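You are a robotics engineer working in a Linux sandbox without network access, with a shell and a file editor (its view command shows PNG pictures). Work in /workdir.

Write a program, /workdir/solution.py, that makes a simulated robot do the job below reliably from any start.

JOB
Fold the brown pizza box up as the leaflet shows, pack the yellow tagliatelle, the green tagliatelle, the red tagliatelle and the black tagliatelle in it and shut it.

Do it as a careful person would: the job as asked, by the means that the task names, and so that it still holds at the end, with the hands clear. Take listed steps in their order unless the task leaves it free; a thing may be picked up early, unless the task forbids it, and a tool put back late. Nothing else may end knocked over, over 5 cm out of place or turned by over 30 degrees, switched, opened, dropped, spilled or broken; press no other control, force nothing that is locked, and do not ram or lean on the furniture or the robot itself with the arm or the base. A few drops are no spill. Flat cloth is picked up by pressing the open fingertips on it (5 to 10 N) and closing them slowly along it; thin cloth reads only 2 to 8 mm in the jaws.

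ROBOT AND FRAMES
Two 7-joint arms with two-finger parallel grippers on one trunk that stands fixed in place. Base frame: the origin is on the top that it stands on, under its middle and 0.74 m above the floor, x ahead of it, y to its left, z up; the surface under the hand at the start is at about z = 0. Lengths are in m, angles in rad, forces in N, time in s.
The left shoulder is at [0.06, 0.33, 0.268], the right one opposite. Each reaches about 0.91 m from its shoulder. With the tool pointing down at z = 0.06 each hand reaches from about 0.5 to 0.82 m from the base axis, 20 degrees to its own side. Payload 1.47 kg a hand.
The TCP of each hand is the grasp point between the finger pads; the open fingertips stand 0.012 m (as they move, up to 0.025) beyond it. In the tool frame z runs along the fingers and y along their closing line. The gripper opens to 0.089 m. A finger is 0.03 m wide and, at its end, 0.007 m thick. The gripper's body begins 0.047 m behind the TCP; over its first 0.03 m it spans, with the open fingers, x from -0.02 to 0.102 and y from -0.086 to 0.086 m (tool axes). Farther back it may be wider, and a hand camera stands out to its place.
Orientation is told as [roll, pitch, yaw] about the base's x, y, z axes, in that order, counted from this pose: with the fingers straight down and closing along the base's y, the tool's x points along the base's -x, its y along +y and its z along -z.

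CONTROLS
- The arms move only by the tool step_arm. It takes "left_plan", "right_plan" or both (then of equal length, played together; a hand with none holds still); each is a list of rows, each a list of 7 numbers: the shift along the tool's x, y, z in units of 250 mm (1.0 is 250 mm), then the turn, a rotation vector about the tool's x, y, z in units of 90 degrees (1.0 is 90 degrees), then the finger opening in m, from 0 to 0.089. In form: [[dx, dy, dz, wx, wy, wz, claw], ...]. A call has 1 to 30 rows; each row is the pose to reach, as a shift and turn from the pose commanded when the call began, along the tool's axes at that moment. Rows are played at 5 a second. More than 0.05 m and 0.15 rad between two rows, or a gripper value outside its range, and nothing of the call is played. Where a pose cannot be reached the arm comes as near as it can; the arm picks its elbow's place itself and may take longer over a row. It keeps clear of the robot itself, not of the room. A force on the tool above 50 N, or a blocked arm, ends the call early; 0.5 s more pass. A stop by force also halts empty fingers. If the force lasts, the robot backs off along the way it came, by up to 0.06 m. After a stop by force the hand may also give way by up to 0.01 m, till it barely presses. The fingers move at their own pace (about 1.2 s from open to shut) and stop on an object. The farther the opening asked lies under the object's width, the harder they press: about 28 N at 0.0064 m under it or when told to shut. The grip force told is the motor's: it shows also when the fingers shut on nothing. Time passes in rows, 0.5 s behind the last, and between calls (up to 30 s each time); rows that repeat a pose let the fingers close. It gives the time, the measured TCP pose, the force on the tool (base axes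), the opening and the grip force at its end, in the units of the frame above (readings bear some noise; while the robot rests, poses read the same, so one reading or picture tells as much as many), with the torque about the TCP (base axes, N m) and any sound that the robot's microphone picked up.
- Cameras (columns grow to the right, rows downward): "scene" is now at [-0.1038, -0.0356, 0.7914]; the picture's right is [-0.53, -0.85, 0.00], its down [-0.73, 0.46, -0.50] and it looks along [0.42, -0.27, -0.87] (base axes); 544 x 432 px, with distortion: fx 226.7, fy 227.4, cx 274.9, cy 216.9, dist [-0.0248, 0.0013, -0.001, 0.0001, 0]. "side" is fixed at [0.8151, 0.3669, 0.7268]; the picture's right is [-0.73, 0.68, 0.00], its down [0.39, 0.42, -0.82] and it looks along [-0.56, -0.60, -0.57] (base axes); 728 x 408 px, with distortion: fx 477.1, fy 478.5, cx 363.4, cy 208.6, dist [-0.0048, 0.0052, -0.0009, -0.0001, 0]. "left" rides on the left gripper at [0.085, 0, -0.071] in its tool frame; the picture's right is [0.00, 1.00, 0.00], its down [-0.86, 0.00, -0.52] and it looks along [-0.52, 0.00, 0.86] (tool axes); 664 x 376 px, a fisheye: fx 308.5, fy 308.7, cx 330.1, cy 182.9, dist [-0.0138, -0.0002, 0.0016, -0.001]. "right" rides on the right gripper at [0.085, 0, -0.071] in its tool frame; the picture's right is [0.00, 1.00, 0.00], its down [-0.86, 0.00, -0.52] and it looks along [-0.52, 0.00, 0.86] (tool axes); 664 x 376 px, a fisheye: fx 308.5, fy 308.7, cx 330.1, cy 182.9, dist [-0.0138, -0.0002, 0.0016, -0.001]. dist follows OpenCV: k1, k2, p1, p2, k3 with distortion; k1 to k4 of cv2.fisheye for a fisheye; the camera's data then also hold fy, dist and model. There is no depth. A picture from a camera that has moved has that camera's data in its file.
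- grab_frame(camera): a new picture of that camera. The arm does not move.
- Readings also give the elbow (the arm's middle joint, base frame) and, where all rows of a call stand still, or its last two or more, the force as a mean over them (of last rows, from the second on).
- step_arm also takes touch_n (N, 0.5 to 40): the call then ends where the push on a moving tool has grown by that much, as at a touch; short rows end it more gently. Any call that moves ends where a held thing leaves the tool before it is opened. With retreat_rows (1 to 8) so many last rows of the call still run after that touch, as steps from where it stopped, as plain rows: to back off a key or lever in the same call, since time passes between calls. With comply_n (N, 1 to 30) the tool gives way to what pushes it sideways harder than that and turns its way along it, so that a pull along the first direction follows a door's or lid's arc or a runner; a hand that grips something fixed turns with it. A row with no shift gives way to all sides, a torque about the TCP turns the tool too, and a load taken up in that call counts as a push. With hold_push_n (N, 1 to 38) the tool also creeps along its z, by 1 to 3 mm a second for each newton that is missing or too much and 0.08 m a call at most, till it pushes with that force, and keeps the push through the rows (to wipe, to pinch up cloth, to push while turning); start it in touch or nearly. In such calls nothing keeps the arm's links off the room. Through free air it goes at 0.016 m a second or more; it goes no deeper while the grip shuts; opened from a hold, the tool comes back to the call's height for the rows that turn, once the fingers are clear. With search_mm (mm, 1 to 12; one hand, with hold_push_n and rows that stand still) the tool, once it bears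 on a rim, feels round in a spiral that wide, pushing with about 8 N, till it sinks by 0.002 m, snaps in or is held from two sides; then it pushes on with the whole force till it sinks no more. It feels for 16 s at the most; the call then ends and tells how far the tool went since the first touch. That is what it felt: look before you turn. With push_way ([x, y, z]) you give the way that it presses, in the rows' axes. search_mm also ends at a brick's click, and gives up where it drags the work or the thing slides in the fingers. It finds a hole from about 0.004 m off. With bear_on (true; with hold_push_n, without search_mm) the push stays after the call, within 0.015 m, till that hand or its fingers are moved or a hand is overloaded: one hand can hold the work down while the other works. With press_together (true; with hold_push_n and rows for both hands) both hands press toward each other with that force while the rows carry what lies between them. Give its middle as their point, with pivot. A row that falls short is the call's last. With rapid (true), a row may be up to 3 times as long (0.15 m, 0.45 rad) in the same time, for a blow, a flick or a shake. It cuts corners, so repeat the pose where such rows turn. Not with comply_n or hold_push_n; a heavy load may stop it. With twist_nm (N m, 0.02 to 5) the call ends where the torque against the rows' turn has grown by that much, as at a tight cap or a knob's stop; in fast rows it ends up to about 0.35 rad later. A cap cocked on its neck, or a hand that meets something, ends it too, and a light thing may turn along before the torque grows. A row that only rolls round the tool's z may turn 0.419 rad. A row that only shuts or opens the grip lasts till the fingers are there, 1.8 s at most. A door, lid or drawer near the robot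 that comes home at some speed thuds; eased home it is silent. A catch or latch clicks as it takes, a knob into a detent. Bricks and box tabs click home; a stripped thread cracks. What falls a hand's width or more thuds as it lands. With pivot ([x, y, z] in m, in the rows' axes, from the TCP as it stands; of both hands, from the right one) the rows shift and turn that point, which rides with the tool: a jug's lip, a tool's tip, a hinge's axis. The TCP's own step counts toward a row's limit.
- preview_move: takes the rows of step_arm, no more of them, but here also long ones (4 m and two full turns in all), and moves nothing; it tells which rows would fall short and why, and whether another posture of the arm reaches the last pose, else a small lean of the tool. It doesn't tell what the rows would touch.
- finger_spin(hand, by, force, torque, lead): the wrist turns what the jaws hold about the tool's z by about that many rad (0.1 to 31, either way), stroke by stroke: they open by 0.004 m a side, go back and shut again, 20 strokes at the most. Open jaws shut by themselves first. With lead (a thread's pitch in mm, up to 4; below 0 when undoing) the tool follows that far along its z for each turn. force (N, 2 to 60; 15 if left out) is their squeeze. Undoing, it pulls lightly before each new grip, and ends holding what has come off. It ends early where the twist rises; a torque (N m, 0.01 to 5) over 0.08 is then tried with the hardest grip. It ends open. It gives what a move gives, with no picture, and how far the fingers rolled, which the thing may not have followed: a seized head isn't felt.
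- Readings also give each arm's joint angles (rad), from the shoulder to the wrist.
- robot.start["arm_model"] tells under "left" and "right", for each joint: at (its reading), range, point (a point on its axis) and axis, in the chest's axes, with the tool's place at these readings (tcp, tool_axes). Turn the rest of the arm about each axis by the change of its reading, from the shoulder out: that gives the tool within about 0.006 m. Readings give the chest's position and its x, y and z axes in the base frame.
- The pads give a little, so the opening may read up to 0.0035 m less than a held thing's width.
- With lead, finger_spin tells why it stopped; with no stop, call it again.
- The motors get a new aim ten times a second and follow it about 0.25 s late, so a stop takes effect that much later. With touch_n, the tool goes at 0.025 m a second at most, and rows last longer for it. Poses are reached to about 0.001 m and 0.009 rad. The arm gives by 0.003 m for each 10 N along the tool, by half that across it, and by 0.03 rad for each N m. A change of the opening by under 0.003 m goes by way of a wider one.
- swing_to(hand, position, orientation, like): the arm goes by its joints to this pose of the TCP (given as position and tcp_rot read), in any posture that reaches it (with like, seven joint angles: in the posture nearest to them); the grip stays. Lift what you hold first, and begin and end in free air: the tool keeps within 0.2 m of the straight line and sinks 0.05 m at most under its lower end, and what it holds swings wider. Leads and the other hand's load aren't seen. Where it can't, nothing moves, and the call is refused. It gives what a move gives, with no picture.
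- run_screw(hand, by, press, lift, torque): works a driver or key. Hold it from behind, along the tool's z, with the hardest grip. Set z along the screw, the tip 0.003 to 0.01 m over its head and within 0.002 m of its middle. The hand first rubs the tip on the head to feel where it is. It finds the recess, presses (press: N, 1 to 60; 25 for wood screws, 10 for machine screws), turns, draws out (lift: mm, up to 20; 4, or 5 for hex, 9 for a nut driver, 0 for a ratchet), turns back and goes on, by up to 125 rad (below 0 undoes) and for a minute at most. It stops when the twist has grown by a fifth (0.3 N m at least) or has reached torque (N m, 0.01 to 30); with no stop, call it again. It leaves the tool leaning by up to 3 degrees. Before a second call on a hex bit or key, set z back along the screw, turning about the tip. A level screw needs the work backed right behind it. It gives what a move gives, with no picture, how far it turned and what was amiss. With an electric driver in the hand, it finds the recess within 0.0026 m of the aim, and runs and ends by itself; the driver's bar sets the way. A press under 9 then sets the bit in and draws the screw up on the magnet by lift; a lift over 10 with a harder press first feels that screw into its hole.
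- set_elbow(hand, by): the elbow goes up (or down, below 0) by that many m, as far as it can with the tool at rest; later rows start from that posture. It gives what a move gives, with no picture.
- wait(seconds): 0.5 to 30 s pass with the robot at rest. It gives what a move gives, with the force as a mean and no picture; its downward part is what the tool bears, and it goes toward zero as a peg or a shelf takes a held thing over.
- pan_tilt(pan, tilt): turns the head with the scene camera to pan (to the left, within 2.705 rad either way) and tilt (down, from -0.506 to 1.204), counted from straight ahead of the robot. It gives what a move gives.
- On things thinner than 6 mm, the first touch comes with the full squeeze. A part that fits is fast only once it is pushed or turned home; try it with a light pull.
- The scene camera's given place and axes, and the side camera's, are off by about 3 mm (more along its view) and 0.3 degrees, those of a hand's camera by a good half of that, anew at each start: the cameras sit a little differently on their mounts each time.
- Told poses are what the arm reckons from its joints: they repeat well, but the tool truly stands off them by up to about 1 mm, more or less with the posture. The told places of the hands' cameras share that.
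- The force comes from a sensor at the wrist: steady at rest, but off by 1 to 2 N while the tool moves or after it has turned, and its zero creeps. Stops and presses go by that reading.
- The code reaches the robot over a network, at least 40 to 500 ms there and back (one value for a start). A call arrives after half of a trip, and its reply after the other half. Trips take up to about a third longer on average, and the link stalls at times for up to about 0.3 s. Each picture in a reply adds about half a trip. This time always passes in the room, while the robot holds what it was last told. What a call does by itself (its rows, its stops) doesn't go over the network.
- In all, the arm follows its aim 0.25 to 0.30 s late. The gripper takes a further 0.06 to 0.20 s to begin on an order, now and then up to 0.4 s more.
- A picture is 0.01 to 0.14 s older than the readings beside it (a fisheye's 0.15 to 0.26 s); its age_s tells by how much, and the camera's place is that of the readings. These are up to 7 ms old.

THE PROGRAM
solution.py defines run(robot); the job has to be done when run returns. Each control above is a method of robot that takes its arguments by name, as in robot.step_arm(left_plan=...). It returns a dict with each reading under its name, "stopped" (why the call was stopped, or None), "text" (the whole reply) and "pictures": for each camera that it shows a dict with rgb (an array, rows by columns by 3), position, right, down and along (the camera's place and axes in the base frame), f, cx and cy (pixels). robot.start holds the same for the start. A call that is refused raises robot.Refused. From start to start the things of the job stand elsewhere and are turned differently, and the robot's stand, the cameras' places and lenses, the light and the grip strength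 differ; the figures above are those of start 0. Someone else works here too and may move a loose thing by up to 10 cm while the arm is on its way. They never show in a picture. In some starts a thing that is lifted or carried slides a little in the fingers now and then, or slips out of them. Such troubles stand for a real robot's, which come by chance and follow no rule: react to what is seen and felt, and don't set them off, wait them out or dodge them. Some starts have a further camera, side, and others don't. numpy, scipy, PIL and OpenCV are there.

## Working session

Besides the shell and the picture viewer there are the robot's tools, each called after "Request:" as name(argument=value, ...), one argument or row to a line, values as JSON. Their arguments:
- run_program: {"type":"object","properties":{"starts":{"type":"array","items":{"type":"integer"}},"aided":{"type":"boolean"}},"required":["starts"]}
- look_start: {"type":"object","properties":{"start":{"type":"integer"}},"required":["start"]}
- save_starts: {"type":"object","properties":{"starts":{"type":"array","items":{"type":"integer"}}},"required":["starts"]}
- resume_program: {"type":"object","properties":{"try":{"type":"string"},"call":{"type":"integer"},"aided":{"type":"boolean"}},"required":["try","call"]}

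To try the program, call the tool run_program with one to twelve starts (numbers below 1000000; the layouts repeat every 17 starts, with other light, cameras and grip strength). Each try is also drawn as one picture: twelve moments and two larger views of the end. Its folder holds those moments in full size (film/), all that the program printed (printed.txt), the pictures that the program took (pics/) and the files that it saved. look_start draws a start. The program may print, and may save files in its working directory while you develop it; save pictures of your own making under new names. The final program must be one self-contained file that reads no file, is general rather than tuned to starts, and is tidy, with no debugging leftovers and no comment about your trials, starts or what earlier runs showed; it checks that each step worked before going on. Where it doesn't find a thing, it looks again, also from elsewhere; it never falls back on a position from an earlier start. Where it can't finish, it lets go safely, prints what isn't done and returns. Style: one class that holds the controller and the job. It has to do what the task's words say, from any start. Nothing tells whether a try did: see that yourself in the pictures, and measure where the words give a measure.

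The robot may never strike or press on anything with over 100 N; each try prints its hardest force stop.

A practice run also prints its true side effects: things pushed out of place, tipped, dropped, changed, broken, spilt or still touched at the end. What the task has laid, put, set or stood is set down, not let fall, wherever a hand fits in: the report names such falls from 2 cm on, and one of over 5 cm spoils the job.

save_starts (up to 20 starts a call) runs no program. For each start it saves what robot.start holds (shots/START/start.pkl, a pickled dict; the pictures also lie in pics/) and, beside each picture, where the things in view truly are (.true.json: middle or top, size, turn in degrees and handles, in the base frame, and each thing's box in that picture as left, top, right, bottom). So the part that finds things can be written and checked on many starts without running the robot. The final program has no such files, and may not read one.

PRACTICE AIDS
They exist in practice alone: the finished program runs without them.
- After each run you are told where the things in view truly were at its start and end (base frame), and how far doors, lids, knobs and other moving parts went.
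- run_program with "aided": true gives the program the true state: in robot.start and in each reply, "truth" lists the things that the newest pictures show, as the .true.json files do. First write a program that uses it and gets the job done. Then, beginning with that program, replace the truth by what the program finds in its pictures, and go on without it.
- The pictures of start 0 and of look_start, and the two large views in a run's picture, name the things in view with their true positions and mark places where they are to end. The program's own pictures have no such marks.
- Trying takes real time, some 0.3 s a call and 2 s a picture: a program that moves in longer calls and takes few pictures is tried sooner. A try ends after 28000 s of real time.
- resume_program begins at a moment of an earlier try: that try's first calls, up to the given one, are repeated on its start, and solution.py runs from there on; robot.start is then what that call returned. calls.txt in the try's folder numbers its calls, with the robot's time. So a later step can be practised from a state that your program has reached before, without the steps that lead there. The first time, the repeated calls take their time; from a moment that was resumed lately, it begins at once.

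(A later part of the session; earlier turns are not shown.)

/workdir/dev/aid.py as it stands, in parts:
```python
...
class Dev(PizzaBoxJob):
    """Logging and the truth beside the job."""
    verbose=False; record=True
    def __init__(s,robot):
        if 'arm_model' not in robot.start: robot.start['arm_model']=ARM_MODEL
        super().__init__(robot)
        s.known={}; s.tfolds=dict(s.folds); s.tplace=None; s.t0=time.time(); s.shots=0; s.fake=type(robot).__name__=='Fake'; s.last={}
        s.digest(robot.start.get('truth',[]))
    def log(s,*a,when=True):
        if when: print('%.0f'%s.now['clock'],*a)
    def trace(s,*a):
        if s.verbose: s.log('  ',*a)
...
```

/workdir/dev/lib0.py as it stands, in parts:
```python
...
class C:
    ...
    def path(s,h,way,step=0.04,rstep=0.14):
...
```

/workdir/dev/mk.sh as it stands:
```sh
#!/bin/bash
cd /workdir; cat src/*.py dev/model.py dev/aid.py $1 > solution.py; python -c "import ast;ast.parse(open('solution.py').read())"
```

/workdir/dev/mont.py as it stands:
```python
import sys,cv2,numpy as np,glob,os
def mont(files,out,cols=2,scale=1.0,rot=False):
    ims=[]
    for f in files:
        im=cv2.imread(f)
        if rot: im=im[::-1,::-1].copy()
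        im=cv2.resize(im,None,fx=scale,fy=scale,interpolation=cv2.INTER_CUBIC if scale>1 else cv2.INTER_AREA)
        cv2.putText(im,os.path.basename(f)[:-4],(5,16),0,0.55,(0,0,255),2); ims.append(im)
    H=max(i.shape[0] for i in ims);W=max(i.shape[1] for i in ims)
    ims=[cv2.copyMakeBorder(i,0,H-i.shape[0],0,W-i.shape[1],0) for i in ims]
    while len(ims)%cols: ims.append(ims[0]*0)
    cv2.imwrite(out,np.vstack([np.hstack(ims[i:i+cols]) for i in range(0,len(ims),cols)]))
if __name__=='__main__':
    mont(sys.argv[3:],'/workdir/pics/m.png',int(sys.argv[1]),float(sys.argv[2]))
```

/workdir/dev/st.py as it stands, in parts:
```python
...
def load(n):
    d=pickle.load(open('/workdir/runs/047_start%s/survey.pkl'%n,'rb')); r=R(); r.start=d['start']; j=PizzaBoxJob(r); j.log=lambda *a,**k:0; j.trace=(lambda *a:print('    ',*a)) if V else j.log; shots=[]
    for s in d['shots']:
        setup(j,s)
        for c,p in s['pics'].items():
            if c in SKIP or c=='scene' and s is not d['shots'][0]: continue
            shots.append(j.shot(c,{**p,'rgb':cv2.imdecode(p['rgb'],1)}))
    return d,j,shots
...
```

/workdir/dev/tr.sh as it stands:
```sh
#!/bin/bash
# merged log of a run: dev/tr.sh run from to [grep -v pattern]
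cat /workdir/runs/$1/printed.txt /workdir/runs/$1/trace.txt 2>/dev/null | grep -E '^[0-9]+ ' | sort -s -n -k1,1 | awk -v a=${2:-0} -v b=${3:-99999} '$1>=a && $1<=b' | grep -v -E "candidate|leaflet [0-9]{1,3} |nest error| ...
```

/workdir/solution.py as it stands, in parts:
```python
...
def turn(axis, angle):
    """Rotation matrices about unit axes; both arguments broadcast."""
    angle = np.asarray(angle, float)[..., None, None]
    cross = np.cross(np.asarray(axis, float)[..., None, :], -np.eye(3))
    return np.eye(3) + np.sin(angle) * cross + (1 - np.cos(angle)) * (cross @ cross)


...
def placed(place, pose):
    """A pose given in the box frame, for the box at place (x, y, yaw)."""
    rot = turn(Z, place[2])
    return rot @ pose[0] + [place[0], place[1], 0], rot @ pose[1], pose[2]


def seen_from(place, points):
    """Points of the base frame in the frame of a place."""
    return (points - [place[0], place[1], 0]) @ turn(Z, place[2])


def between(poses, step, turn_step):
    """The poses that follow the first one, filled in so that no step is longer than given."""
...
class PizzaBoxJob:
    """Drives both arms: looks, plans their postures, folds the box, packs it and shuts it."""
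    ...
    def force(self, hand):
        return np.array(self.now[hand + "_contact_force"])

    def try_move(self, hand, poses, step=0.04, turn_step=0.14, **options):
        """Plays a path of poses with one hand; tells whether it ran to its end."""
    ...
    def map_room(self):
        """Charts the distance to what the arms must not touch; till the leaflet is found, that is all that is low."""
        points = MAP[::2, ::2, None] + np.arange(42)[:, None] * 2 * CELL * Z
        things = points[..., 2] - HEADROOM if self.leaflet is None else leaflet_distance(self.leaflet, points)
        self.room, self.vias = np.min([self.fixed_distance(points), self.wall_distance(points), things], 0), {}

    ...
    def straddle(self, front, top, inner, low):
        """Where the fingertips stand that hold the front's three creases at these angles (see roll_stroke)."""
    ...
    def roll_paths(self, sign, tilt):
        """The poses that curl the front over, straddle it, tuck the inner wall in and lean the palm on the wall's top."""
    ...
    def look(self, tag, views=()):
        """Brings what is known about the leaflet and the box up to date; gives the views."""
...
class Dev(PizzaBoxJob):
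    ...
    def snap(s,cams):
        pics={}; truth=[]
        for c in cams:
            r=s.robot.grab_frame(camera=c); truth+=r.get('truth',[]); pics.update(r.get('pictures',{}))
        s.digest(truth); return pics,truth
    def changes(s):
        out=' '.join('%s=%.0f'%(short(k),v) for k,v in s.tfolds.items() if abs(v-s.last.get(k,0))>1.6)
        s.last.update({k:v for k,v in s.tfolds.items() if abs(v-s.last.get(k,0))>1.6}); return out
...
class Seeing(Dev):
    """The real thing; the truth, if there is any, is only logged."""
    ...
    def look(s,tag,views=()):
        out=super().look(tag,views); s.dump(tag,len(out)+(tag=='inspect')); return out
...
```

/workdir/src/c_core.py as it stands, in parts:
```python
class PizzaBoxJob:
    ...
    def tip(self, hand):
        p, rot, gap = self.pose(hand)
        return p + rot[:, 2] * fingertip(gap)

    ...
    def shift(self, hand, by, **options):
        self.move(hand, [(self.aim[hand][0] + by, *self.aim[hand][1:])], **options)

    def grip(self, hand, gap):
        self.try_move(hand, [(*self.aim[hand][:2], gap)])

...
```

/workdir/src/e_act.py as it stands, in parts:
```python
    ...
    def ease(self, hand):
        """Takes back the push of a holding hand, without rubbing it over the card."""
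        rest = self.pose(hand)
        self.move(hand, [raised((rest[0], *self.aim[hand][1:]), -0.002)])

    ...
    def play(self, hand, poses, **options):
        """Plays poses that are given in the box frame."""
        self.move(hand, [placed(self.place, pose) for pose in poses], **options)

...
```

```bash
cd /workdir && python - <<'E'
s=open('dev/aid.py').read()
s=s.replace("""        if when: print('%.0f'%s.now['clock'],*a)
""","""        if not when: return
        if s.fake or s.loud: print('%.0f'%s.now['clock'],*a)
        else: open('trace.txt','a').write(' '.join(map(str,('%.0f !'%s.now['clock'],)+a))+'\\n')
""").replace("verbose=False; record=True","verbose=False; record=True; loud=False")
open('dev/aid.py','w').write(s)
E
cat dev/x6.py; echo; cat dev/x5.py; ls runs | tail -12; W=170 dev/tr.sh 048_start42 240 480
```

```text
def run(robot):
    j=Aided(robot); j.place=np.array([0.291, -0.021, 0.047381135398761945]); j.tfolds={'base': 0.0, 'front wall': 0.0, 'wall top': -0.0, 'inner wall': -0.0, 'back wall': 0.0, 'lid': -0.0, 'lid flap': 0.0, 'right side': 85.5, 'right front ear': 83.0, 'right back ear': 82.7, 'right lid wing': 0.0, 'left side': 87.0, 'left front ear': 84.0, 'left back ear': 83.8, 'left lid wing': 0.5}
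    curl,catch,tuck,lean=j.roll_paths(1,0.35); h='right'
    j.aim[h]=placed(j.place,catch[-1])
    for k,pose in enumerate(between([catch[-1]]+tuck,0.008,0.06)):
        ok=j.try_move(h,[placed(j.place,pose)]); j.snap((h,)); j.snap(('left',)) if k%3==0 else 0
        print(k,(pose[0]*1000).round(),round(pose[2]*1000),round(j.now[h+'_opening']*1000),j.changes(),j.force(h).round(),np.array(j.now[h+'_moment']).round(1),j.force('left').round(),((j.tplace-j.place)*[1000,1000,57]).round(1))
        if not ok or np.linalg.norm(j.force(h))>40: break

def run(robot):
    j=Aided(robot); j.probe('begin',('scene','left'))
    if j.leaflet is None: j.leaflet=np.array([0.45,-0.12,-1.57])
    def trial(point,gap,force,d,dyaw,tag,hands=HANDS):
        strokes=[]
        goal=j.place+np.array([*d,0.0])
        for yaw in np.arange(8)*np.pi/4:
            t=placed(j.place,tip_pose([*point,CARD],upright(turn(Z,yaw)@X),gap))
            e=(t[0]+[*d,0],turn(Z,dyaw)@t[1],gap)
            strokes.append([raised(t,0.05),t,e,raised(e,0.05)])
        for cost,h,which,goals in j.solo_plans(strokes,hands)[:3]:
            if j.arrange(goals,{h:gap}): break
        s=strokes[which]; before=j.place.copy()
        j.move(h,[raised(s[1],0.005)]); z=-force/5000
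        j.move(h,[raised(s[1],z)],step=0.005)
        z-=(force-j.force(h)[2])/4000; j.move(h,[raised(s[1],z)]); f0=j.force(h)
        j.move(h,[raised(s[2],z)],step=0.012,turn_step=0.05); f1=j.force(h); err=(j.pose(h)[0]-j.aim[h][0])*1000
        j.move(h,[s[3]]); j.digest(robot.grab_frame(camera=h).get('truth',[])); j.digest(robot.grab_frame(camera='scene').get('truth',[]))
        print(tag,h,'want',d,round(dyaw*57.3),'got',(j.place-before)*[1,1,57.3],'f0',f0,'f1',f1,'err',err)
    trial((0,0.06),0.0,12,(0,0.04),0,'shut12')
    trial((0,0.06),0.0,25,(0,0.04),0,'shut25')
    trial((0,0.06),0.0,5,(0,0.04),0,'shut5')
    trial((0,0.06),0.06,10,(0.02,0.0),0,'open x')
    trial((0,0.24),0.0,10,(0.03,0.0),0,'lid x')
    trial((0,0.06),0.08,10,(0,0.0),-0.2,'open turn')
    trial((0,0.12),0.08,10,(0,0.0),0.2,'open turn back wall')
    trial((0,0.12),0.0,10,(0,0.0),-0.2,'shut turn back wall')
    trial((0,0.12),0.08,4,(0,0.0),0.2,'open turn back wall 4')
047_start27
047_start31
047_start32
047_start33
048_start34
048_start35
048_start36
048_start39
048_start40
048_start42
048_start48
048_start49
240   bent RS=80 RFE=154 F [-1.  0.  2.]
244 leaflet 1610 [0.01 0.   0.  ]
244  look 14 after RS=76 RFE=79   
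244 here None inf
251 slide 0.54 left 1 [  0.4     0.26  -70.907] 2
251 leaflet 1662 [0.01 0.   0.  ]
251  look 15 before slide    
260 leaflet 1569 [0.01 0.   0.  ]
260  look 16 moved LS=87   
260 here right back ear 1.04
268 STEP right back ear 1.04 left 6 [ 0.052 -0.068  0.031]
268 leaflet 1848 [ 0.01 -0.01 -0.04]
268  look 17 before right back ear    
276   bent RBE=163 F [-0.  1.  0.]
282 leaflet 1842 [ 0.01 -0.01 -0.04]
282  look 18 after RS=85 RBE=84   
282 here left front ear 4.96
292 slide 0.44 left 1 [   0.46     0.22  -110.165] 1
292 leaflet 1880 [ 0.01 -0.01 -0.04]
292  look 19 before slide    
302 leaflet 1980 [ 0.01 -0.01 -0.04]
302  look 20 moved    
302 here left front ear 2.54
312 STEP left front ear 2.54 left 6 [0.055 0.    0.027]
312 leaflet 1759 [ 0.01 -0.01 -0.04]
312  look 21 before left front ear    
322   bent LS=79 LFE=159 F [-0. -0.  0.]
327 leaflet 1827 [ 0.01 -0.01 -0.04]
327  look 22 after LS=87 LFE=81   
327 here None inf
336 slide 1.29 right 1 [  0.26    0.18  -60.022] 6
336 leaflet 1576 [ 0.01 -0.01  0.  ]
336  look 23 before slide    
347  look 24 moved    
347 here inner wall 2.27
357 STEP inner wall 2.27 right 0 [0.    0.079 0.028]
357  look 25 before inner wall    
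377   roll FW=62 WT=17 IW=83 RS=82 RFE=84 LS=84 LFE=85 F [-3. -2.  3.]
380   roll FW=76 WT=12 RFE=87 LFE=87 F [-4. -0.  6.]
385   roll FW=90 WT=33 IW=109 RS=85 RFE=91 LFE=91 F [ 5. -4. 25.]
401 pinch 0.03 [ 0.1 -0.2  3.4]
404   NO CLICK WT=72 IW=102 RS=88 RFE=90 LS=88 LFE=90 F [ 6. -9. 43.]
409 STOP right stopped in ): the held thing left the tool; the commanded pose is now the []
412 HITCH the front wall's tabs did not click home
422  look 26 inspect FW=48 WT=41 IW=66 RS=84 RFE=82 LS=86 LFE=84   BAD WT 6/41 IW 108/66 RFE 45/82 LFE 106/84
422 leaflet 2310 [0.01 0.   0.  ]
422 here inner wall 2.81
431  look 27 before inner wall    BAD WT 14/41 IW 133/66 RFE 53/82 LFE 106/84
431 STEP inner wall 2.81 right 0 [0.    0.079 0.028]
431 leaflet 2226 [0.01 0.   0.  ]
448   roll FW=52 RS=82 LS=85 F [-1. -1.  1.]
450   roll FW=81 WT=49 IW=54 RFE=88 LFE=88 F [-3. -2.  4.]
455   roll FW=91 WT=55 IW=107 RS=87 RFE=92 LS=87 LFE=92 F [ -4. -11.  22.]
473 pinch 0.0304 [ 1.2 -0.2  2.9]
476   NO CLICK WT=76 IW=95 RFE=90 LFE=90 F [ 4. -2. 42.]
```

```bash
cd /workdir && for s in 34 35 36 39 40 42 48 49; do echo == $s; W=150 dev/tr.sh 048_start$s 0 2000 | grep -E "STEP inner| roll |pinch|CLICK| click|pry floor" | awk '/STEP inner/{n++} n>=1 && n<=2' | grep -v "pry floor" | head -12; done; sed -n 255,275p runs/048_start42/calls.txt | cut -c1-160
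```

```text
== 34
517 STEP inner wall 2.29 right 0 [0.    0.079 0.03 ]
546   roll FW=62 WT=17 IW=82 F [-3.  1.  1.]
550   roll FW=77 WT=12 LFE=88 F [-4.  2.  1.]
556   roll FW=91 WT=52 IW=124 LFE=90 F [-0.  1.  3.]
565 pinch 0.0093 [-2.1 -0.1 -2.3]
576   click WT=81 IW=100 RS=89 F [  1. -10.  34.]
== 35
390 STEP inner wall 1.91 right 1 [0.    0.079 0.03 ]
415   roll FW=68 WT=30 IW=61 RFE=86 F [2. 1. 5.]
419   roll FW=81 WT=27 RS=84 RFE=88 LFE=88 F [2. 0. 4.]
425   roll FW=91 WT=56 IW=122 RS=88 RFE=90 LS=88 LFE=90 F [ 1. -1.  6.]
432 pinch 0.0115 [2.8 2.  6. ]
437   click WT=81 IW=99 F [-6.  4. 38.]
== 36
301 STEP inner wall 2.45 right 1 [0.    0.072 0.027]
320   roll FW=65 WT=15 IW=82 RS=84 RFE=85 LS=85 LFE=86 F [-0. -2.  3.]
323   roll FW=81 WT=10 RFE=88 LFE=88 F [ 0. -1.  3.]
329   roll FW=90 WT=49 IW=122 RS=87 RFE=90 LS=87 F [ 0.  2. 10.]
337 pinch 0.0096 [0.7 0.1 0.2]
342   click WT=81 IW=99 RS=89 LS=89 LFE=90 F [ -3. -13.  42.]
== 39
578 STEP inner wall 2.86 right 0 [0.007 0.072 0.03 ]
605   roll FW=59 WT=13 IW=88 RS=76 RFE=-18 F [-1. -1.  2.]
662 STEP inner wall 3.13 right 1 [0.027 0.071 0.03 ]
683   roll FW=68 WT=6 IW=89 RS=68 RFE=-11 F [-1. -1.  1.]
686   roll FW=78 WT=5 RS=65 LFE=88 F [-0. -2.  2.]
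693   roll FW=91 WT=56 IW=123 RS=60 RFE=-7 LFE=90 F [ 1. -3.  3.]
704 pinch 0.0097 [ 0.  -0.5 -0.8]
711   click WT=81 IW=100 LS=89 F [ 1. -8. 34.]
== 40
309 STEP inner wall 2.44 right 3 [0.027 0.071 0.03 ]
328   roll FW=62 WT=15 IW=84 RS=83 RFE=84 LFE=85 F [-1. -3.  3.]
331   roll FW=78 WT=9 RFE=87 LS=84 LFE=88 F [ 0. -4.  3.]
338   roll FW=90 WT=34 IW=116 RS=86 RFE=90 LS=86 LFE=90 F [-1.  6. 12.]
346 pinch 0.01 [-0.8 -1.9  1.7]
351   NO CLICK WT=68 IW=112 RS=88 LS=88 F [ -3. -21.  42.]
358 HITCH the front wall's tabs did not click home
378 STEP inner wall 2.17 right 3 [0.027 0.071 0.03 ]
395   roll LS=86 F [-0. -2.  1.]
398   roll FW=87 WT=41 IW=59 RFE=89 LFE=89 F [ 0. -4.  3.]
== 42
357 STEP inner wall 2.27 right 0 [0.    0.079 0.028]
377   roll FW=62 WT=17 IW=83 RS=82 RFE=84 LS=84 LFE=85 F [-3. -2.  3.]
380   roll FW=76 WT=12 RFE=87 LFE=87 F [-4. -0.  6.]
385   roll FW=90 WT=33 IW=109 RS=85 RFE=91 LFE=91 F [ 5. -4. 25.]
401 pinch 0.03 [ 0.1 -0.2  3.4]
404   NO CLICK WT=72 IW=102 RS=88 RFE=90 LS=88 LFE=90 F [ 6. -9. 43.]
412 HITCH the front wall's tabs did not click home
431 STEP inner wall 2.81 right 0 [0.    0.079 0.028]
448   roll FW=52 RS=82 LS=85 F [-1. -1.  1.]
450   roll FW=81 WT=49 IW=54 RFE=88 LFE=88 F [-3. -2.  4.]
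455   roll FW=91 WT=55 IW=107 RS=87 RFE=92 LS=87 LFE=92 F [ -4. -11.  22.]
473 pinch 0.0304 [ 1.2 -0.2  2.9]
== 48
233 STEP inner wall 1.41 right 0 [0.02  0.072 0.027]
252   roll FW=63 WT=15 IW=83 RFE=85 LS=84 LFE=85 F [-0. -2.  3.]
255   roll FW=79 WT=8 RS=82 RFE=88 LFE=88 F [ 1. -4.  2.]
261   roll FW=90 WT=36 IW=117 RS=86 RFE=90 LS=86 LFE=90 F [-0.  6. 11.]
269 pinch 0.0108 [ 1.  -1.9 -1.3]
274   NO CLICK WT=70 IW=110 RS=88 LS=88 F [ -6. -18.  41.]
281 HITCH the front wall's tabs did not click home
302 STEP inner wall 1.52 right 0 [-0.02   0.072  0.027]
318   roll  F [-0. -0. -0.]
320   roll FW=87 WT=42 IW=58 RFE=89 LS=86 LFE=89 F [ 3. -3.  1.]
== 49
255 STEP inner wall 1.72 right 0 [0.    0.079 0.03 ]
276   roll FW=60 WT=14 IW=87 RS=85 RFE=85 LFE=85 F [-1. -2.  2.]
280   roll FW=77 WT=8 RFE=88 LS=83 LFE=87 F [-2. -0.  2.]
285   roll FW=90 WT=44 IW=123 RS=87 RFE=90 LS=87 LFE=90 F [2. 5. 4.]
292 pinch 0.0099 [ 0.5 -0.3 -0.4]
299   NO CLICK WT=72 IW=108 F [ -3. -14.  41.]
305 HITCH the front wall's tabs did not click home
335 STEP inner wall 2.11 right 3 [0.02  0.072 0.027]
352   roll LS=85 F [-2.  0. -2.]
355   roll FW=80 RS=85 RFE=88 LFE=88 F [-3. -1. -1.]
360   roll FW=90 WT=53 IW=113 RS=87 LS=87 LFE=90 F [-3. -2. 10.]
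367 pinch 0.0099 [-3.3  0.6 -1.8]
255 370.4 s step_arm
256 372.2 s step_arm
257 376.8 s step_arm
258 376.9 s grab_frame
259 379.5 s step_arm
260 379.6 s grab_frame
261 384.6 s step_arm
262 384.7 s grab_frame
263 385.6 s step_arm
264 388.8 s step_arm
265 394.4 s step_arm
266 400.9 s step_arm
267 401.7 s step_arm
268 402.5 s step_arm
269 403.3 s step_arm
270 404.2 s step_arm
271 404.3 s grab_frame
272 405.4 s step_arm
273 407.7 s step_arm
274 408.8 s step_arm
275 409.9 s step_arm
```

```bash
cd /workdir && cat > dev/res.py <<'E'
"""python dev/res.py run look xfile: builds solution.py that resumes with the belief after that look."""
import sys,pickle,base64,zlib,subprocess,glob
d=pickle.load(open('/workdir/runs/%s/look%03d.pkl'%(sys.argv[1],int(sys.argv[2])),'rb'))
b=base64.b64encode(zlib.compress(pickle.dumps({k:d[k] for k in('after','tplace','tfolds','known')}))).decode()
open('/tmp/xr.py','w').write('''
import base64,zlib
BELIEF=pickle.loads(zlib.decompress(base64.b64decode(%r)))
def resumed(robot,loud=True):
    j=Seeing(robot); j.loud=loud; j.aided=True
    for k,v in BELIEF['after'].items(): setattr(j,k,v)
    j.tplace=BELIEF['tplace']; j.tfolds=BELIEF['tfolds']; j.known=BELIEF['known']; j.last=dict(j.tfolds); j.map_room(); j.shots=100
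    return j
'''%b+open(sys.argv[3]).read())
subprocess.run(['/workdir/dev/mk.sh','/tmp/xr.py'])
print(d['tag'],d['now']['clock'],d['after']['place'],d['tplace'])
E
cat > dev/x6.py <<'E'
def run(robot):
    j=resumed(robot); h='right'; j.snap((h,)); j.place=j.place+0
    curl,catch,tuck,lean=j.roll_paths(1,0.0)
    print('hand off',1000*seen_from(j.tplace,j.pose(h)[0])-1000*catch[-1][0],'belief',1000*seen_from(j.tplace,j.place*[1,1,0]))
    j.aim[h]=(*j.pose(h)[:2],catch[-1][2]); j.place[:2]+=(j.pose(h)[0]-placed(j.place,catch[-1])[0])[:2]
    R=turn(Z,j.place[2])
    for k,pose in enumerate(between([catch[-1]]+tuck,0.007,0.06)):
        ok=j.try_move(h,[placed(j.place,pose)]); j.snap((h,)); j.snap(('left',)) if k%3==0 else 0
        print(k,(pose[0]*1000).round(),round(pose[2]*1000),round(j.now[h+'_opening']*1000),j.now[h+'_grasp_force'],j.changes(),(j.force(h)@R).round(),(j.force('left')@R).round(),((j.tplace-j.place)*[1000,1000,57]).round(1))
        if not ok or np.linalg.norm(j.force(h))>40: break
E
python dev/res.py 048_start42 25 dev/x6.py
```

```text
before inner wall 356.7 [ 0.2589943   0.18158033 -1.0447106 ] [ 0.26        0.18       -1.04629457]
```

Request:
resume_program(
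  try="048_start42",
  call=260,
  aided=true,
)

```text
start 42: the program ran to its end; ended at 398 s after 36 calls; force stops 1, the hardest at 50 N; side effects: tasting box is still touched; tasting box inner is still touched; tasting box roll is still touched; picture: runs/049_start42/film.png
truly, at the start (base frame, m): brown pizza box middle [0.137, -0.142, 0.002], turned -2.0 degrees; yellow tagliatelle middle [0.383, -0.482, 0.014], turned 65.0 degrees; brown pizza box inside top [0.137, -0.14, 0.003], turned -2.0 degrees; green tagliatelle middle [0.509, -0.612, 0.014], turned 36.0 degrees; red tagliatelle middle [0.211, -0.48, 0.026], turned 164.0 degrees; black tagliatelle middle [0.202, -0.567, 0.026], turned -156.0 degrees; leaflet middle [0.41, -0.141, 0.133], turned -83.0 degrees; brown pizza box right back ear middle [0.26, -0.024, 0.002], turned to 0.0 degrees (shut 90.0, open 0.0); brown pizza box right side middle [0.255, -0.147, 0.002], turned to 0.0 degrees (shut 90.0, open 0.0); brown pizza box right lid wing middle [0.255, 0.098, 0.002], turned to 0.0 degrees (shut 90.0, open 0.0); brown pizza box back wall middle [0.142, -0.019, 0.002], turned to -0.0 degrees (shut 90.0, open 0.0); pasta board middle [0.157, -0.518, 0.006], turned -96.0 degrees; brown pizza box right front ear middle [0.25, -0.269, 0.002], turned to -0.0 degrees (shut 90.0, open 0.0); brown pizza box lid middle [0.147, 0.099, 0.002], turned to 0.0 degrees (shut 90.0, open 0.0); brown pizza box front wall middle [0.132, -0.265, 0.002], turned to -0.0 degrees (shut 90.0, open 0.0); crumb tray middle [0.37, -0.62, 0.01], turned -3.0 degrees
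truly, at the end (base frame, m): brown pizza box middle [0.26, 0.181, 0.001], turned -60.0 degrees; yellow tagliatelle middle [0.383, -0.482, 0.014], turned 65.0 degrees; brown pizza box inside top [0.261, 0.182, 0.003], turned -60.0 degrees; green tagliatelle middle [0.509, -0.612, 0.014], turned 36.0 degrees; red tagliatelle middle [0.211, -0.48, 0.026], turned 164.0 degrees; black tagliatelle middle [0.202, -0.567, 0.026], turned -156.0 degrees; brown pizza box wall top middle [0.179, 0.135, 0.057], turned to 51.4 degrees (shut 90.0, open 0.0); brown pizza box inner wall middle [0.183, 0.137, 0.033], turned to 121.7 degrees (shut 90.0, open 0.0); brown pizza box front wall middle [0.176, 0.133, 0.028], turned to 90.5 degrees (shut 90.0, open 0.0); brown pizza box back wall middle [0.367, 0.242, 0.002], turned to 0.3 degrees (shut 90.0, open 0.0); brown pizza box left back ear middle [0.312, 0.284, 0.029], turned to 84.5 degrees (shut 90.0, open 0.0); brown pizza box left front ear middle [0.147, 0.19, 0.029], turned to 90.0 degrees (shut 90.0, open 0.0); brown pizza box right back ear middle [0.375, 0.174, 0.029], turned to 83.4 degrees (shut 90.0, open 0.0); brown pizza box right front ear middle [0.21, 0.08, 0.029], turned to 90.0 degrees (shut 90.0, open 0.0); brown pizza box left side middle [0.214, 0.261, 0.028], turned to 87.7 degrees (shut 90.0, open 0.0); brown pizza box right side middle [0.306, 0.101, 0.028], turned to 87.7 degrees (shut 90.0, open 0.0)
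truly, parts that move: brown pizza box right back ear turns from 90 (shut) to 0 (open) degrees: 0 at the start, -18.1 to 163.5 on the way, 83.4 at the end; brown pizza box right side turns from 90 (shut) to 0 (open) degrees: 0 at the start, 0 to 144.2 on the way, 87.7 at the end; brown pizza box right lid wing turns from 90 (shut) to 0 (open) degrees: 0 at the start, 0 to 0.3 on the way, 0.3 at the end; brown pizza box back wall turns from 90 (shut) to 0 (open) degrees: -0 at the start, -0.2 to 0.3 on the way, 0.3 at the end; brown pizza box right front ear turns from 90 (shut) to 0 (open) degrees: -0 at the start, -17.8 to 154.4 on the way, 90 at the end; brown pizza box lid turns from 90 (shut) to 0 (open) degrees: 0 at the start, -0.1 to 0.1 on the way, 0 at the end; brown pizza box front wall turns from 90 (shut) to 0 (open) degrees: -0 at the start, -0.1 to 90.7 on the way, 90.5 at the end; brown pizza box lid flap turns from 90 (shut) to 0 (open) degrees: 0 at the start, 0 to 0.1 on the way, 0.1 at the end
hand off [-2.368 -2.953  2.274] belief [-1.003 -0.585  0.   ]
0 [  0. -95.  76.] 42 44 2.5 FW=80 WT=12 IW=85 RS=82 RFE=88 LS=83 LFE=88 [-0. -3.  6.] [-1.  7. 34.] [ 4.1 -1.2 -0.4]
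1 [  0. -89.  76.] 42 44 1.6 FW=86 IW=83 [-1. -3.  6.] [-1.  7. 34.] [ 4.1 -1.2 -0.3]
2 [  0. -88.  72.] 40 43 2.4 FW=88 IW=87 [ 0. -2.  8.] [-1.  7. 34.] [ 4.1 -1.2 -0.3]
3 [  0. -88.  69.] 40 43 3.7 IW=92 [ 0. -2.  8.] [-1.  6. 33.] [ 4.1 -1.2 -0.3]
4 [  0. -89.  63.] 38 41 3.1 FW=91 WT=15 IW=102 RFE=92 LFE=91 [-0. -2.  7.] [-1.  6. 34.] [ 4.1 -1.2 -0.3]
5 [  0. -90.  57.] 38 42 3.7 IW=106 [ 3. -3. 15.] [-1.  6. 34.] [ 4.1 -1.2 -0.3]
6 [  0. -91.  53.] 30 40 15.8 WT=18 IW=111 [ 4. -3. 17.] [-1.  6. 33.] [ 4.1 -1.2 -0.3]
7 [  0. -92.  49.] 30 40 14.1 WT=21 [ 6. -4. 23.] [-1.  6. 33.] [ 4.1 -1.2 -0.4]
8 [  0. -92.  49.] 18 39 16.1 WT=27 IW=113 RS=85 [ 4. -3. 18.] [-1.  6. 34.] [ 4.1 -1.2 -0.4]
9 [  0. -92.  48.] 18 38 15.0 WT=32 LS=85 [ 5. -4. 19.] [-1.  6. 33.] [ 4.1 -1.2 -0.4]
10 [  0. -91.  48.] 18 38 13.2 WT=37 [ 5. -4. 18.] [-1.  6. 34.] [ 4.1 -1.2 -0.4]
11 [  0. -91.  47.] 18 36 13.3 WT=45 IW=115 RS=87 [ 3. -6. 15.] [-1.  6. 34.] [ 4.1 -1.2 -0.4]
12 [  0. -92.  47.] 9 34 16.0 WT=50 IW=120 LS=88 [ 4. -7. 14.] [-1.  6. 34.] [ 4.1 -1.2 -0.4]
13 [  0. -93.  47.] 9 34 16.5 IW=122 [ 4. -6. 16.] [-1.  6. 34.] [ 4.1 -1.2 -0.4]
14 [  0. -93.  46.] 0 34 16.5  [ 4. -6. 16.] [-1.  6. 34.] [ 4.1 -1.2 -0.4]
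```

```bash
cd /workdir && ls runs/049_start42/pics | grep -v json | tr '\n' ' '; python dev/mont.py 3 0.9 $(ls runs/049_start42/pics/*right.png | sed -n '6p;10p;16p') $(ls runs/049_start42/pics/*left.png | tail -3)
```

```text
293_right.png 294_right.png 296_right.png 297_left.png 299_right.png 301_right.png 303_right.png 304_left.png 306_right.png 308_right.png 310_right.png 311_left.png 313_right.png 315_right.png 317_right.png 318_left.png 320_right.png 322_right.png 324_right.png 325_left.png 327_right.png 329_right.png 
```

View /workdir/pics/m.png

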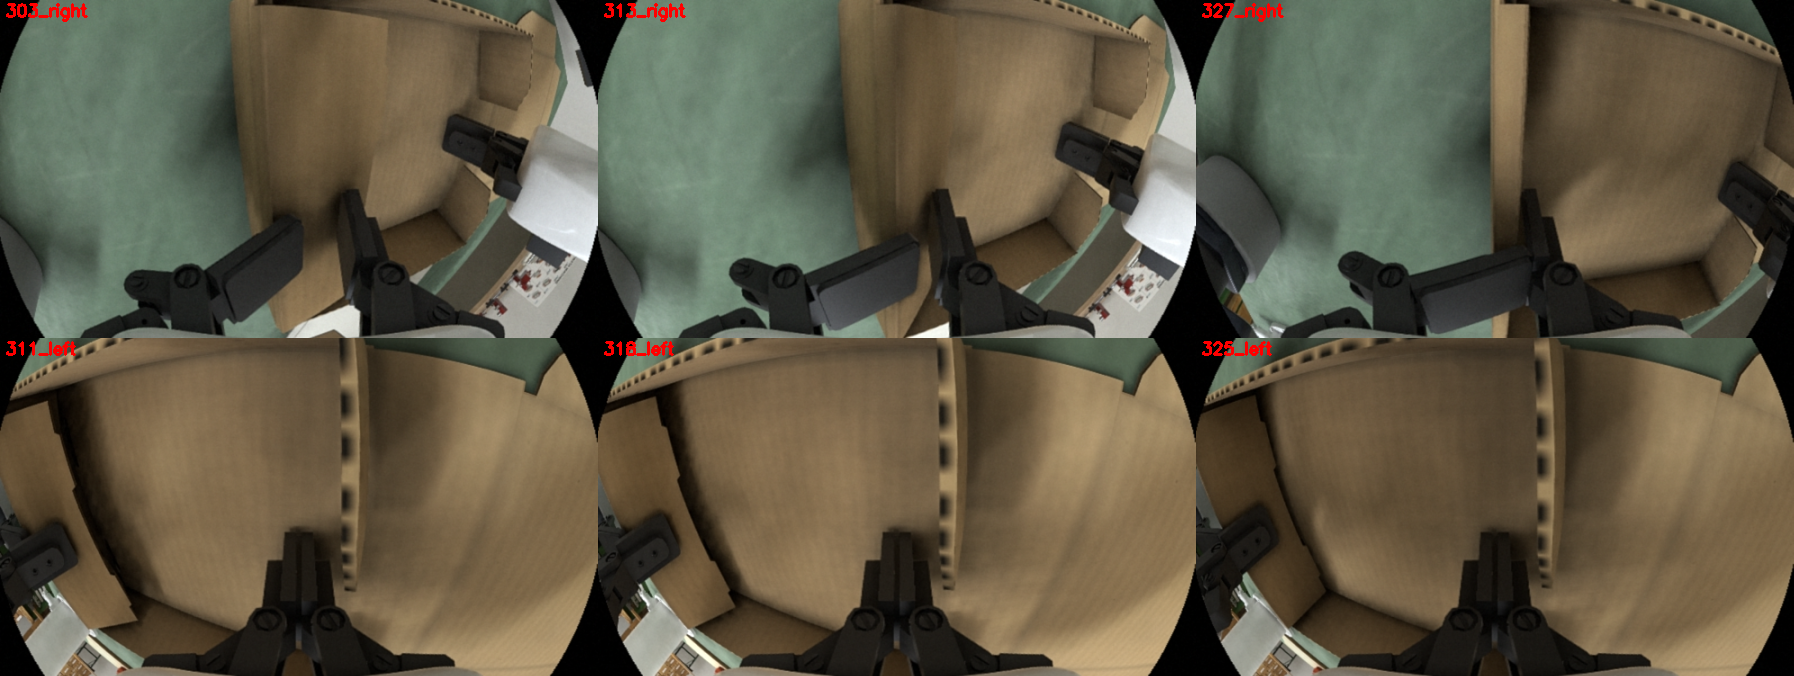

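```bash
cd /workdir && python dev/mont.py 3 0.9 $(ls runs/048_start42/pics/*right.png | awk -F/ '{split($4,a,"_"); if (a[1]>=280 && a[1]<=292) print}' | tail -2) $(ls runs/049_start42/pics/*right.png | sed -n '1p;2p;3p;5p'); python - <<'E'
import sys; sys.path.insert(0,'/workdir')
exec(open('/workdir/solution.py').read())
j=PizzaBoxJob.__new__(PizzaBoxJob)
for st in [(80,13,82,44),(90,12,78,44),(90,15,90,38),(90,35,90,26),(90,55,90,20),(90,75,90,20)]:
    u,z,l,g=j.straddle(*st); print(st,np.round([u,z,l,g],1),'outer',np.round([u+g*np.cos(np.radians(l)),z-g*np.sin(np.radians(l))],1))
for u,z,l,g in [(-14, 69, 4, 28), (-16, 68, 12, 52), (-19, 66, 26, 54)]: print('outer',np.round([u+g*np.cos(np.radians(l)),z-g*np.sin(np.radians(l))],1))
E
```

```text
(80, 13, 82, 44) [-25.8  65.4  30.9  40.6] outer [ 9.1 44.6]
(90, 12, 78, 44) [-36.4  63.1  24.9  41.7] outer [ 1.5 45.5]
(90, 15, 90, 38) [-35.9  53.9  21.   40.1] outer [ 1.5 39.5]
(90, 35, 90, 26) [-33.3  41.7  22.1  37.6] outer [ 1.5 27.5]
(90, 55, 90, 20) [-26.7  31.1  18.7  29.8] outer [ 1.5 21.5]
(90, 75, 90, 20) [-16.9  23.4   5.9  18.5] outer [ 1.5 21.5]
outer [13.9 67. ]
outer [34.9 57.2]
outer [29.5 42.3]
```

View /workdir/pics/m.png

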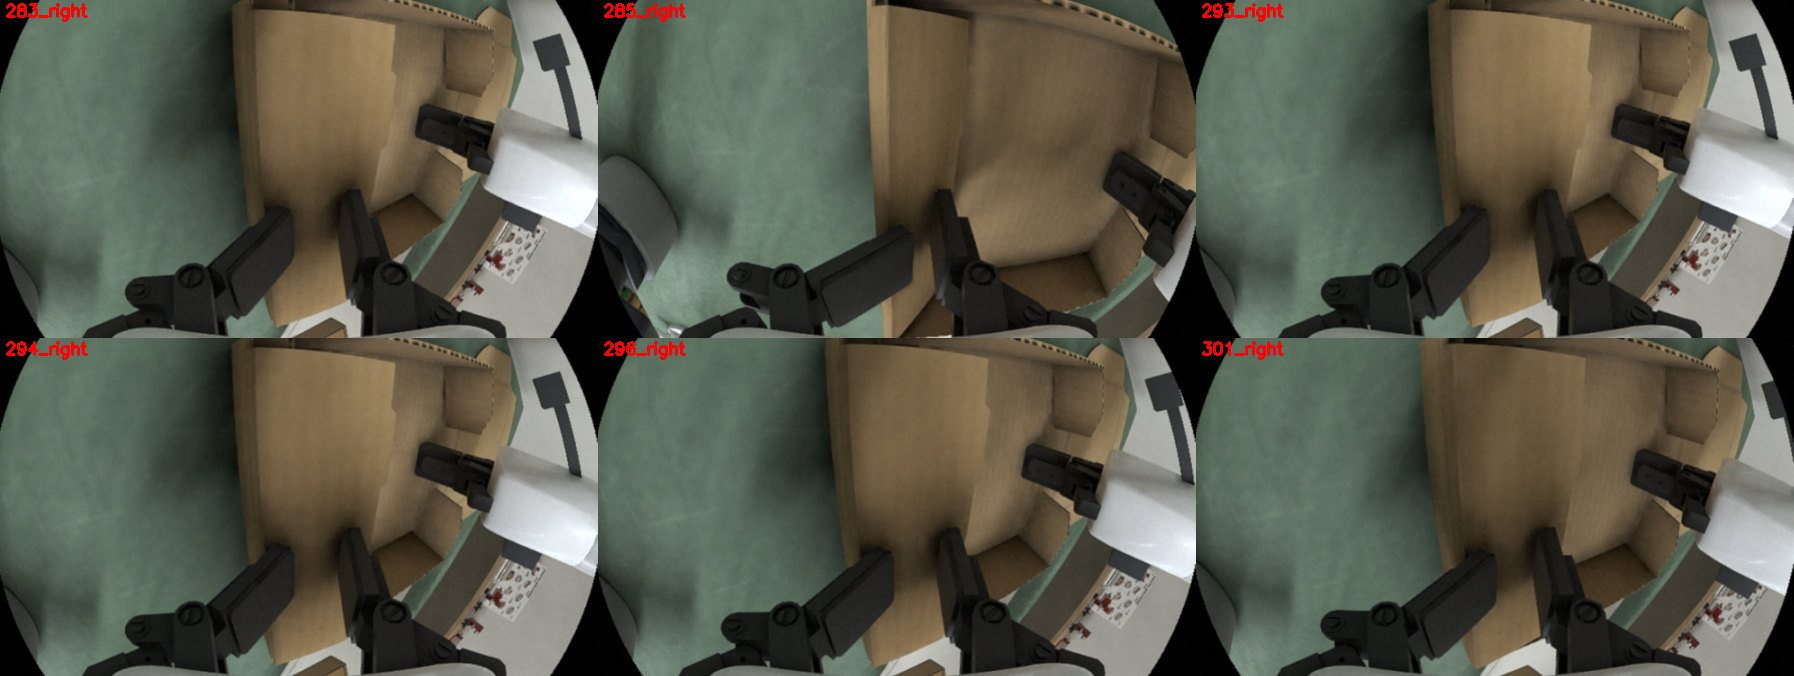

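```bash
cd /workdir && W=150 dev/tr.sh 048_start48 230 275; awk '$2>=259 && $2<=276' runs/048_start48/calls.txt | tr '\n' ';'
```

```text
233 STEP inner wall 1.41 right 0 [0.02  0.072 0.027]
233 leaflet 2087 [-0.06 -0.18  0.56]
233  look 15 before inner wall    
252   roll FW=63 WT=15 IW=83 RFE=85 LS=84 LFE=85 F [-0. -2.  3.]
255   roll FW=79 WT=8 RS=82 RFE=88 LFE=88 F [ 1. -4.  2.]
261   roll FW=90 WT=36 IW=117 RS=86 RFE=90 LS=86 LFE=90 F [-0.  6. 11.]
269 pinch 0.0108 [ 1.  -1.9 -1.3]
274   NO CLICK WT=70 IW=110 RS=88 LS=88 F [ -6. -18.  41.]
183 260.8 s step_arm;184 260.9 s grab_frame;185 262.8 s step_arm;186 265.6 s step_arm;187 266.8 s step_arm;188 268.6 s step_arm;189 269.4 s step_arm;190 270.2 s step_arm;191 271.1 s step_arm;192 271.9 s step_arm;193 272.7 s step_arm;194 273.5 s step_arm;195 274.4 s step_arm;196 274.4 s grab_frame;197 275.7 s step_arm;
```

```bash
cd /workdir && cat > dev/x6.py <<'E'
def run(robot):
    j=resumed(robot); h='right'; j.snap((h,)); R=turn(Z,j.place[2])
    curl,catch,tuck,lean=j.roll_paths(1,0.0)
    j.aim[h]=placed(j.place,tuck[-1]); j.aim['left']=(j.pose('left')[0]-0.009*Z,*j.pose('left')[1:2],0.0)
    def rep(tag):
        j.snap((h,)); print(tag,(1000*seen_from(j.tplace,j.tip(h))).round(1),round(j.now[h+'_opening']*1000,1),j.now[h+'_grasp_force'],j.changes(),(j.force(h)@R).round(),(np.array(j.now[h+'_moment'])@R).round(1),(j.force('left')@R).round(),((j.tplace-j.place)*[1000,1000,57]).round(1)[:2],'CLICK'*('click' in j.heard))
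    rep('tucked')
    j.ease('left')
    j.play(h, lean, step=0.008, turn_step=0.1); rep('leant'); j.heard=''
    j.grip(h,0.0); rep('shut'); j.grip(h,0.007); rep('eased')
    for k in range(12):
        f=j.force(h)
        if 'click' in j.heard or f[2]>44: break
        j.shift(h,np.clip(f*[1,1,0]/6000,-0.002,0.002)-min(0.003,(46-f[2])/3500)*Z); rep(k)
    j.snap(('left','scene'))
E
python dev/res.py 048_start48 15 dev/x6.py
```

```text
before inner wall 233.4 [0.38452067 0.07158368 0.0792591 ] [0.382      0.071      0.07290686]
```

Request:
resume_program(
  try="048_start48",
  call=184,
  aided=true,
)

```text
start 48: the program ran to its end; ended at 276 s after 25 calls; force stops 0; side effects: tasting leaflet on the floor; tasting box is still touched; tasting box front is still touched; tasting box roll is still touched; tasting box inner is still touched; picture: runs/050_start48/film.png
truly, at the start (base frame, m): brown pizza box middle [0.061, 0.166, 0.002], turned -6.0 degrees; yellow tagliatelle middle [0.545, -0.12, 0.014], turned 92.0 degrees; brown pizza box inside top [0.061, 0.168, 0.003], turned -6.0 degrees; green tagliatelle middle [0.536, -0.273, 0.014], turned 26.0 degrees; red tagliatelle middle [0.191, -0.137, 0.026], turned 173.0 degrees; black tagliatelle middle [0.196, -0.225, 0.026], turned -147.0 degrees; crumb tray middle [0.37, -0.32, 0.01], turned -3.0 degrees; leaflet middle [0.48, 0.202, 0.133], turned -88.0 degrees; brown pizza box right side middle [0.179, 0.154, 0.002], turned to 0.0 degrees (shut 90.0, open 0.0); brown pizza box right front ear middle [0.166, 0.032, 0.002], turned to -0.0 degrees (shut 90.0, open 0.0); pasta board middle [0.144, -0.183, 0.006], turned -87.0 degrees; brown pizza box right back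 ear middle [0.19, 0.276, 0.002], turned to 0.0 degrees (shut 90.0, open 0.0); brown pizza box front wall middle [0.049, 0.043, 0.002], turned to -0.0 degrees (shut 90.0, open 0.0)
truly, at the end (base frame, m): brown pizza box middle [0.378, 0.068, 0.001], turned 2.0 degrees; yellow tagliatelle middle [0.545, -0.12, 0.014], turned 92.0 degrees; brown pizza box inside top [0.378, 0.07, 0.003], turned 2.0 degrees; green tagliatelle middle [0.536, -0.273, 0.014], turned 26.0 degrees; red tagliatelle middle [0.191, -0.137, 0.026], turned 173.0 degrees; black tagliatelle middle [0.196, -0.225, 0.026], turned -147.0 degrees; brown pizza box inner wall middle [0.38, -0.022, 0.029], turned to 99.5 degrees (shut 90.0, open 0.0); brown pizza box front wall middle [0.38, -0.029, 0.028], turned to 89.6 degrees (shut 90.0, open 0.0); brown pizza box wall top middle [0.38, -0.025, 0.055], turned to 80.9 degrees (shut 90.0, open 0.0); brown pizza box right back ear middle [0.438, 0.169, 0.029], turned to 78.9 degrees (shut 90.0, open 0.0); brown pizza box back wall middle [0.375, 0.191, 0.002], turned to 0.1 degrees (shut 90.0, open 0.0); brown pizza box right front ear middle [0.443, -0.023, 0.029], turned to 89.6 degrees (shut 90.0, open 0.0); brown pizza box left front ear middle [0.318, -0.027, 0.029], turned to 89.6 degrees (shut 90.0, open 0.0); brown pizza box left back ear middle [0.312, 0.163, 0.029], turned to 83.8 degrees (shut 90.0, open 0.0); brown pizza box right side middle [0.47, 0.071, 0.028], turned to 88.8 degrees (shut 90.0, open 0.0); brown pizza box left side middle [0.286, 0.066, 0.028], turned to 88.8 degrees (shut 90.0, open 0.0)
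truly, parts that move: brown pizza box right side turns from 90 (shut) to 0 (open) degrees: 0 at the start, 0 to 145.4 on the way, 88.8 at the end; brown pizza box right front ear turns from 90 (shut) to 0 (open) degrees: -0 at the start, -21.2 to 161.6 on the way, 89.6 at the end; brown pizza box right back ear turns from 90 (shut) to 0 (open) degrees: 0 at the start, -22.5 to 155.3 on the way, 78.9 at the end; brown pizza box front wall turns from 90 (shut) to 0 (open) degrees: -0 at the start, -0.1 to 90.5 on the way, 89.6 at the end; brown pizza box left side turns from 90 (shut) to 0 (open) degrees: -0 at the start, -0.2 to 149.3 on the way, 88.8 at the end; brown pizza box left front ear turns from 90 (shut) to 0 (open) degrees: -0 at the start, -38.5 to 155.7 on the way, 89.6 at the end; brown pizza box wall top turns from 90 (shut) to 0 (open) degrees: -0 at the start, -0.5 to 80.9 on the way, 80.9 at the end; brown pizza box back wall turns from 90 (shut) to 0 (open) degrees: -0 at the start, -0.1 to 0.3 on the way, 0.1 at the end
tucked [  2.  -86.6  28.1] 23.3 22.6 FW=90 WT=38 IW=118 RS=86 RFE=90 LS=86 LFE=90 [ 0.  6. 11.] [ 0.1 -0.  -0.1] [-2.  6. 33.] [-0.5 -2.6] 
leant [-15.7 -92.4  25.4] 13.7 4.9 WT=51 IW=122 RS=88 LS=88 [ 3. -3.  6.] [ 0.3  0.  -0.3] [-1. -0. 18.] [-6.5 -3.6] 
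shut [-16.3 -93.7  23.3] 10.1 26.5 WT=58 [ 0. -4.  4.] [-0.  -0.1 -1. ] [-1. -0. 18.] [-6.5 -3.6] 
eased [-16.7 -93.5  23.2] 9.6 7.9 IW=120 [ 0. -1. -2.] [ 0.1  0.1 -0.3] [-1. -0. 18.] [-6.5 -3.6] 
0 [-16.6 -93.5  23.1] 10.8 9.9  [-1. -9. 12.] [ 0.1  0.2 -0.5] [-1. -0. 18.] [-6.5 -3.6] 
1 [-16.4 -93.7  21.8] 10.8 9.3 WT=60 [-1. -6. 12.] [ 0.   0.2 -0.5] [-1. -0. 18.] [-6.5 -3.6] 
2 [-16.4 -93.6  20.7] 10.8 9.9  [-1. -5. 16.] [ 0.1  0.  -0.5] [-1.  0. 18.] [-6.5 -3.6] 
3 [-16.  -93.8  19.7] 10.8 9.7  [-1. -4. 21.] [ 0.  -0.1 -0.5] [-1. -0. 18.] [-6.5 -3.6] 
4 [-15.6 -93.7  18.7] 10.8 10.1 WT=63 IW=117 [-3. -5. 27.] [ 0.  -0.5 -0.4] [-1. -0. 18.] [-6.5 -3.6] 
5 [-15.2 -93.4  17.5] 11.3 10.3 WT=69 IW=111 [-3. -5. 30.] [-0.  -0.7 -0.3] [-1.  0. 18.] [-6.5 -3.6] 
6 [-14.8 -93.8  15.8] 11.5 11.3 WT=81 IW=100 [-3. -5. 34.] [-0.1 -0.8 -0.2] [-1.  0. 18.] [-6.5 -3.6] CLICK
```

```bash
cd /workdir && for s in 34 35 36 39 42 48 49; do echo == $s; W=190 dev/tr.sh 048_start$s 0 3000 | grep -A6 -E "STEP back wall" | grep -v -E "leaflet|^--|here |pick|grasp|nest|slide" | head -12; done
```

```text
== 34
829 STEP back wall 1.06 left 15 [ 0.057 -0.109  0.084]
855   lifted L=-3 RLW=91 F 
862  look 42 after BW=28 RLW=89   BAD LF 99/66
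== 35
652 STEP back wall 1.82 right 11 [-0.008 -0.093  0.083]
652  look 35 before back wall    
674   lifted BW=11 L=11 F 
680  look 36 after BW=-1 moved [  12.  -131.3    3.8]  BAD L 2/11
702  look 37 inspect L=1   BAD LF 31/65
720 STEP back wall 2.55 left 15 [ 0.008 -0.106  0.084]
720  look 38 before back wall    
745   lifted L=-4 F 
752  look 39 after    BAD BW 29/-1
== 36
774 STEP back wall 1.29 left 3 [ 0.07  -0.096  0.082]
794   lifted L=-9 LBE=90 LLW=94 F 
797 STOP left  ['s posture; short by 0.0 m and 0.052 rad)']
800  look 45 after BW=29 LBE=84 LLW=92   BAD LF 80/65 LLW 107/92
== 39
1012 STEP back wall 1.41 left 15 [ 0.073 -0.102  0.082]
1026 STOP left stopped in : the held thing left the tool; the commanded pose is now the  []
1036   lifted  F 
1043  look 44 after    BAD LF 92/66 RFE -16/-68
1059  look 45 inspect    BAD RFE -16/-68
1072  look 46 before back wall    BAD RFE -16/-68
1072 STEP back wall 1.37 left 15 [ 0.073 -0.102  0.082]
1096   lifted L=-2 RBE=89 RLW=89 F 
1103  look 47 after RBE=85   BAD BW 23/-0 RFE -16/-68
1133  look 49 moved    BAD LF 85/66 RFE -16/-68 RLW 100/88
== 42
765 STEP back wall 1.6 left 11 [ 0.057 -0.109  0.082]
785   lifted WT=76 L=-13 LF=69 RBE=93 RLW=101 F 
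788 STOP left  ['s posture; short by 0.0 m and 0.105 rad)']
791  look 48 after BW=24 RBE=84   BAD BW 11/24 RFE 173/90 RLW 88/101 LFE 126/90
804  look 49 inspect L=-27 LF=65 RLW=90   BAD BW 9/24 L -8/-27 RFE 173/90 LFE 126/90
815 STEP back wall 0.99 left 15 [ 0.07  -0.096  0.084]
834   lifted WT=77 BW=53 L=-43 RBE=86 F 
839  look 51 after BW=33 RBE=84 moved [-78.5 -65.8   0.8]  BAD BW 12/33 L -16/-43 LF 82/65 RFE 173/90 LFE 126/90 LLW 80/90
848  look 52 inspect    BAD BW 21/33 L -27/-42 LF 74/65 RFE 173/90 LFE 126/90
== 48
535 STEP back wall 0.8 left 3 [ 0.073 -0.102  0.084]
554   lifted WT=78 L=41 LF=64 RFE=91 LBE=87 LLW=90 F 
558  look 30 after IW=102 LBE=84 LLW=89   BAD BW 24/-0 L 9/41 RFE 122/90 LFE 163/90
== 49
559 STEP back wall 0.91 left 11 [-0.065 -0.106  0.08 ]
578   lifted L=11 RBE=89 RLW=92 F 
583  look 32 after WT=79 BW=22 RBE=81 RLW=88   BAD LF 34/65 LFE 58/90
```

```bash
cd /workdir && cat > dev/at.py <<'E'
"""python dev/at.py run time [camera] [n]: the pictures that a try took from that time on."""
import sys,glob,pickle,re,os
run,t=sys.argv[1],float(sys.argv[2]); cam=sys.argv[3] if len(sys.argv)>3 else ''; n=int(sys.argv[4]) if len(sys.argv)>4 else 1
calls=[l.split() for l in open('/workdir/runs/%s/calls.txt'%run) if re.match(r'\d+ ',l)]
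times=[float(c[1]) for c in calls if c[3]=='grab_frame']
pics=sorted((p for p in glob.glob('/workdir/runs/%s/pics/*.png'%run) if not os.path.basename(p).startswith('000')),key=lambda p:int(os.path.basename(p).split('_')[0]))
times=times[-len(pics):]
print(' '.join([p for p,tt in zip(pics,times) if tt>=t-0.6 and cam in p][:n]))
E
python dev/mont.py 3 1.1 $(python dev/at.py 048_start35 674 scene) $(python dev/at.py 048_start35 745 scene) $(python dev/at.py 048_start48 554 scene) $(python dev/at.py 048_start42 785 scene) $(python dev/at.py 048_start42 834 scene) $(python dev/at.py 048_start39 1036 scene); grep -c grab runs/048_start35/calls.txt; ls runs/048_start35/pics/*.png | wc -l
```

```text
182
186
```

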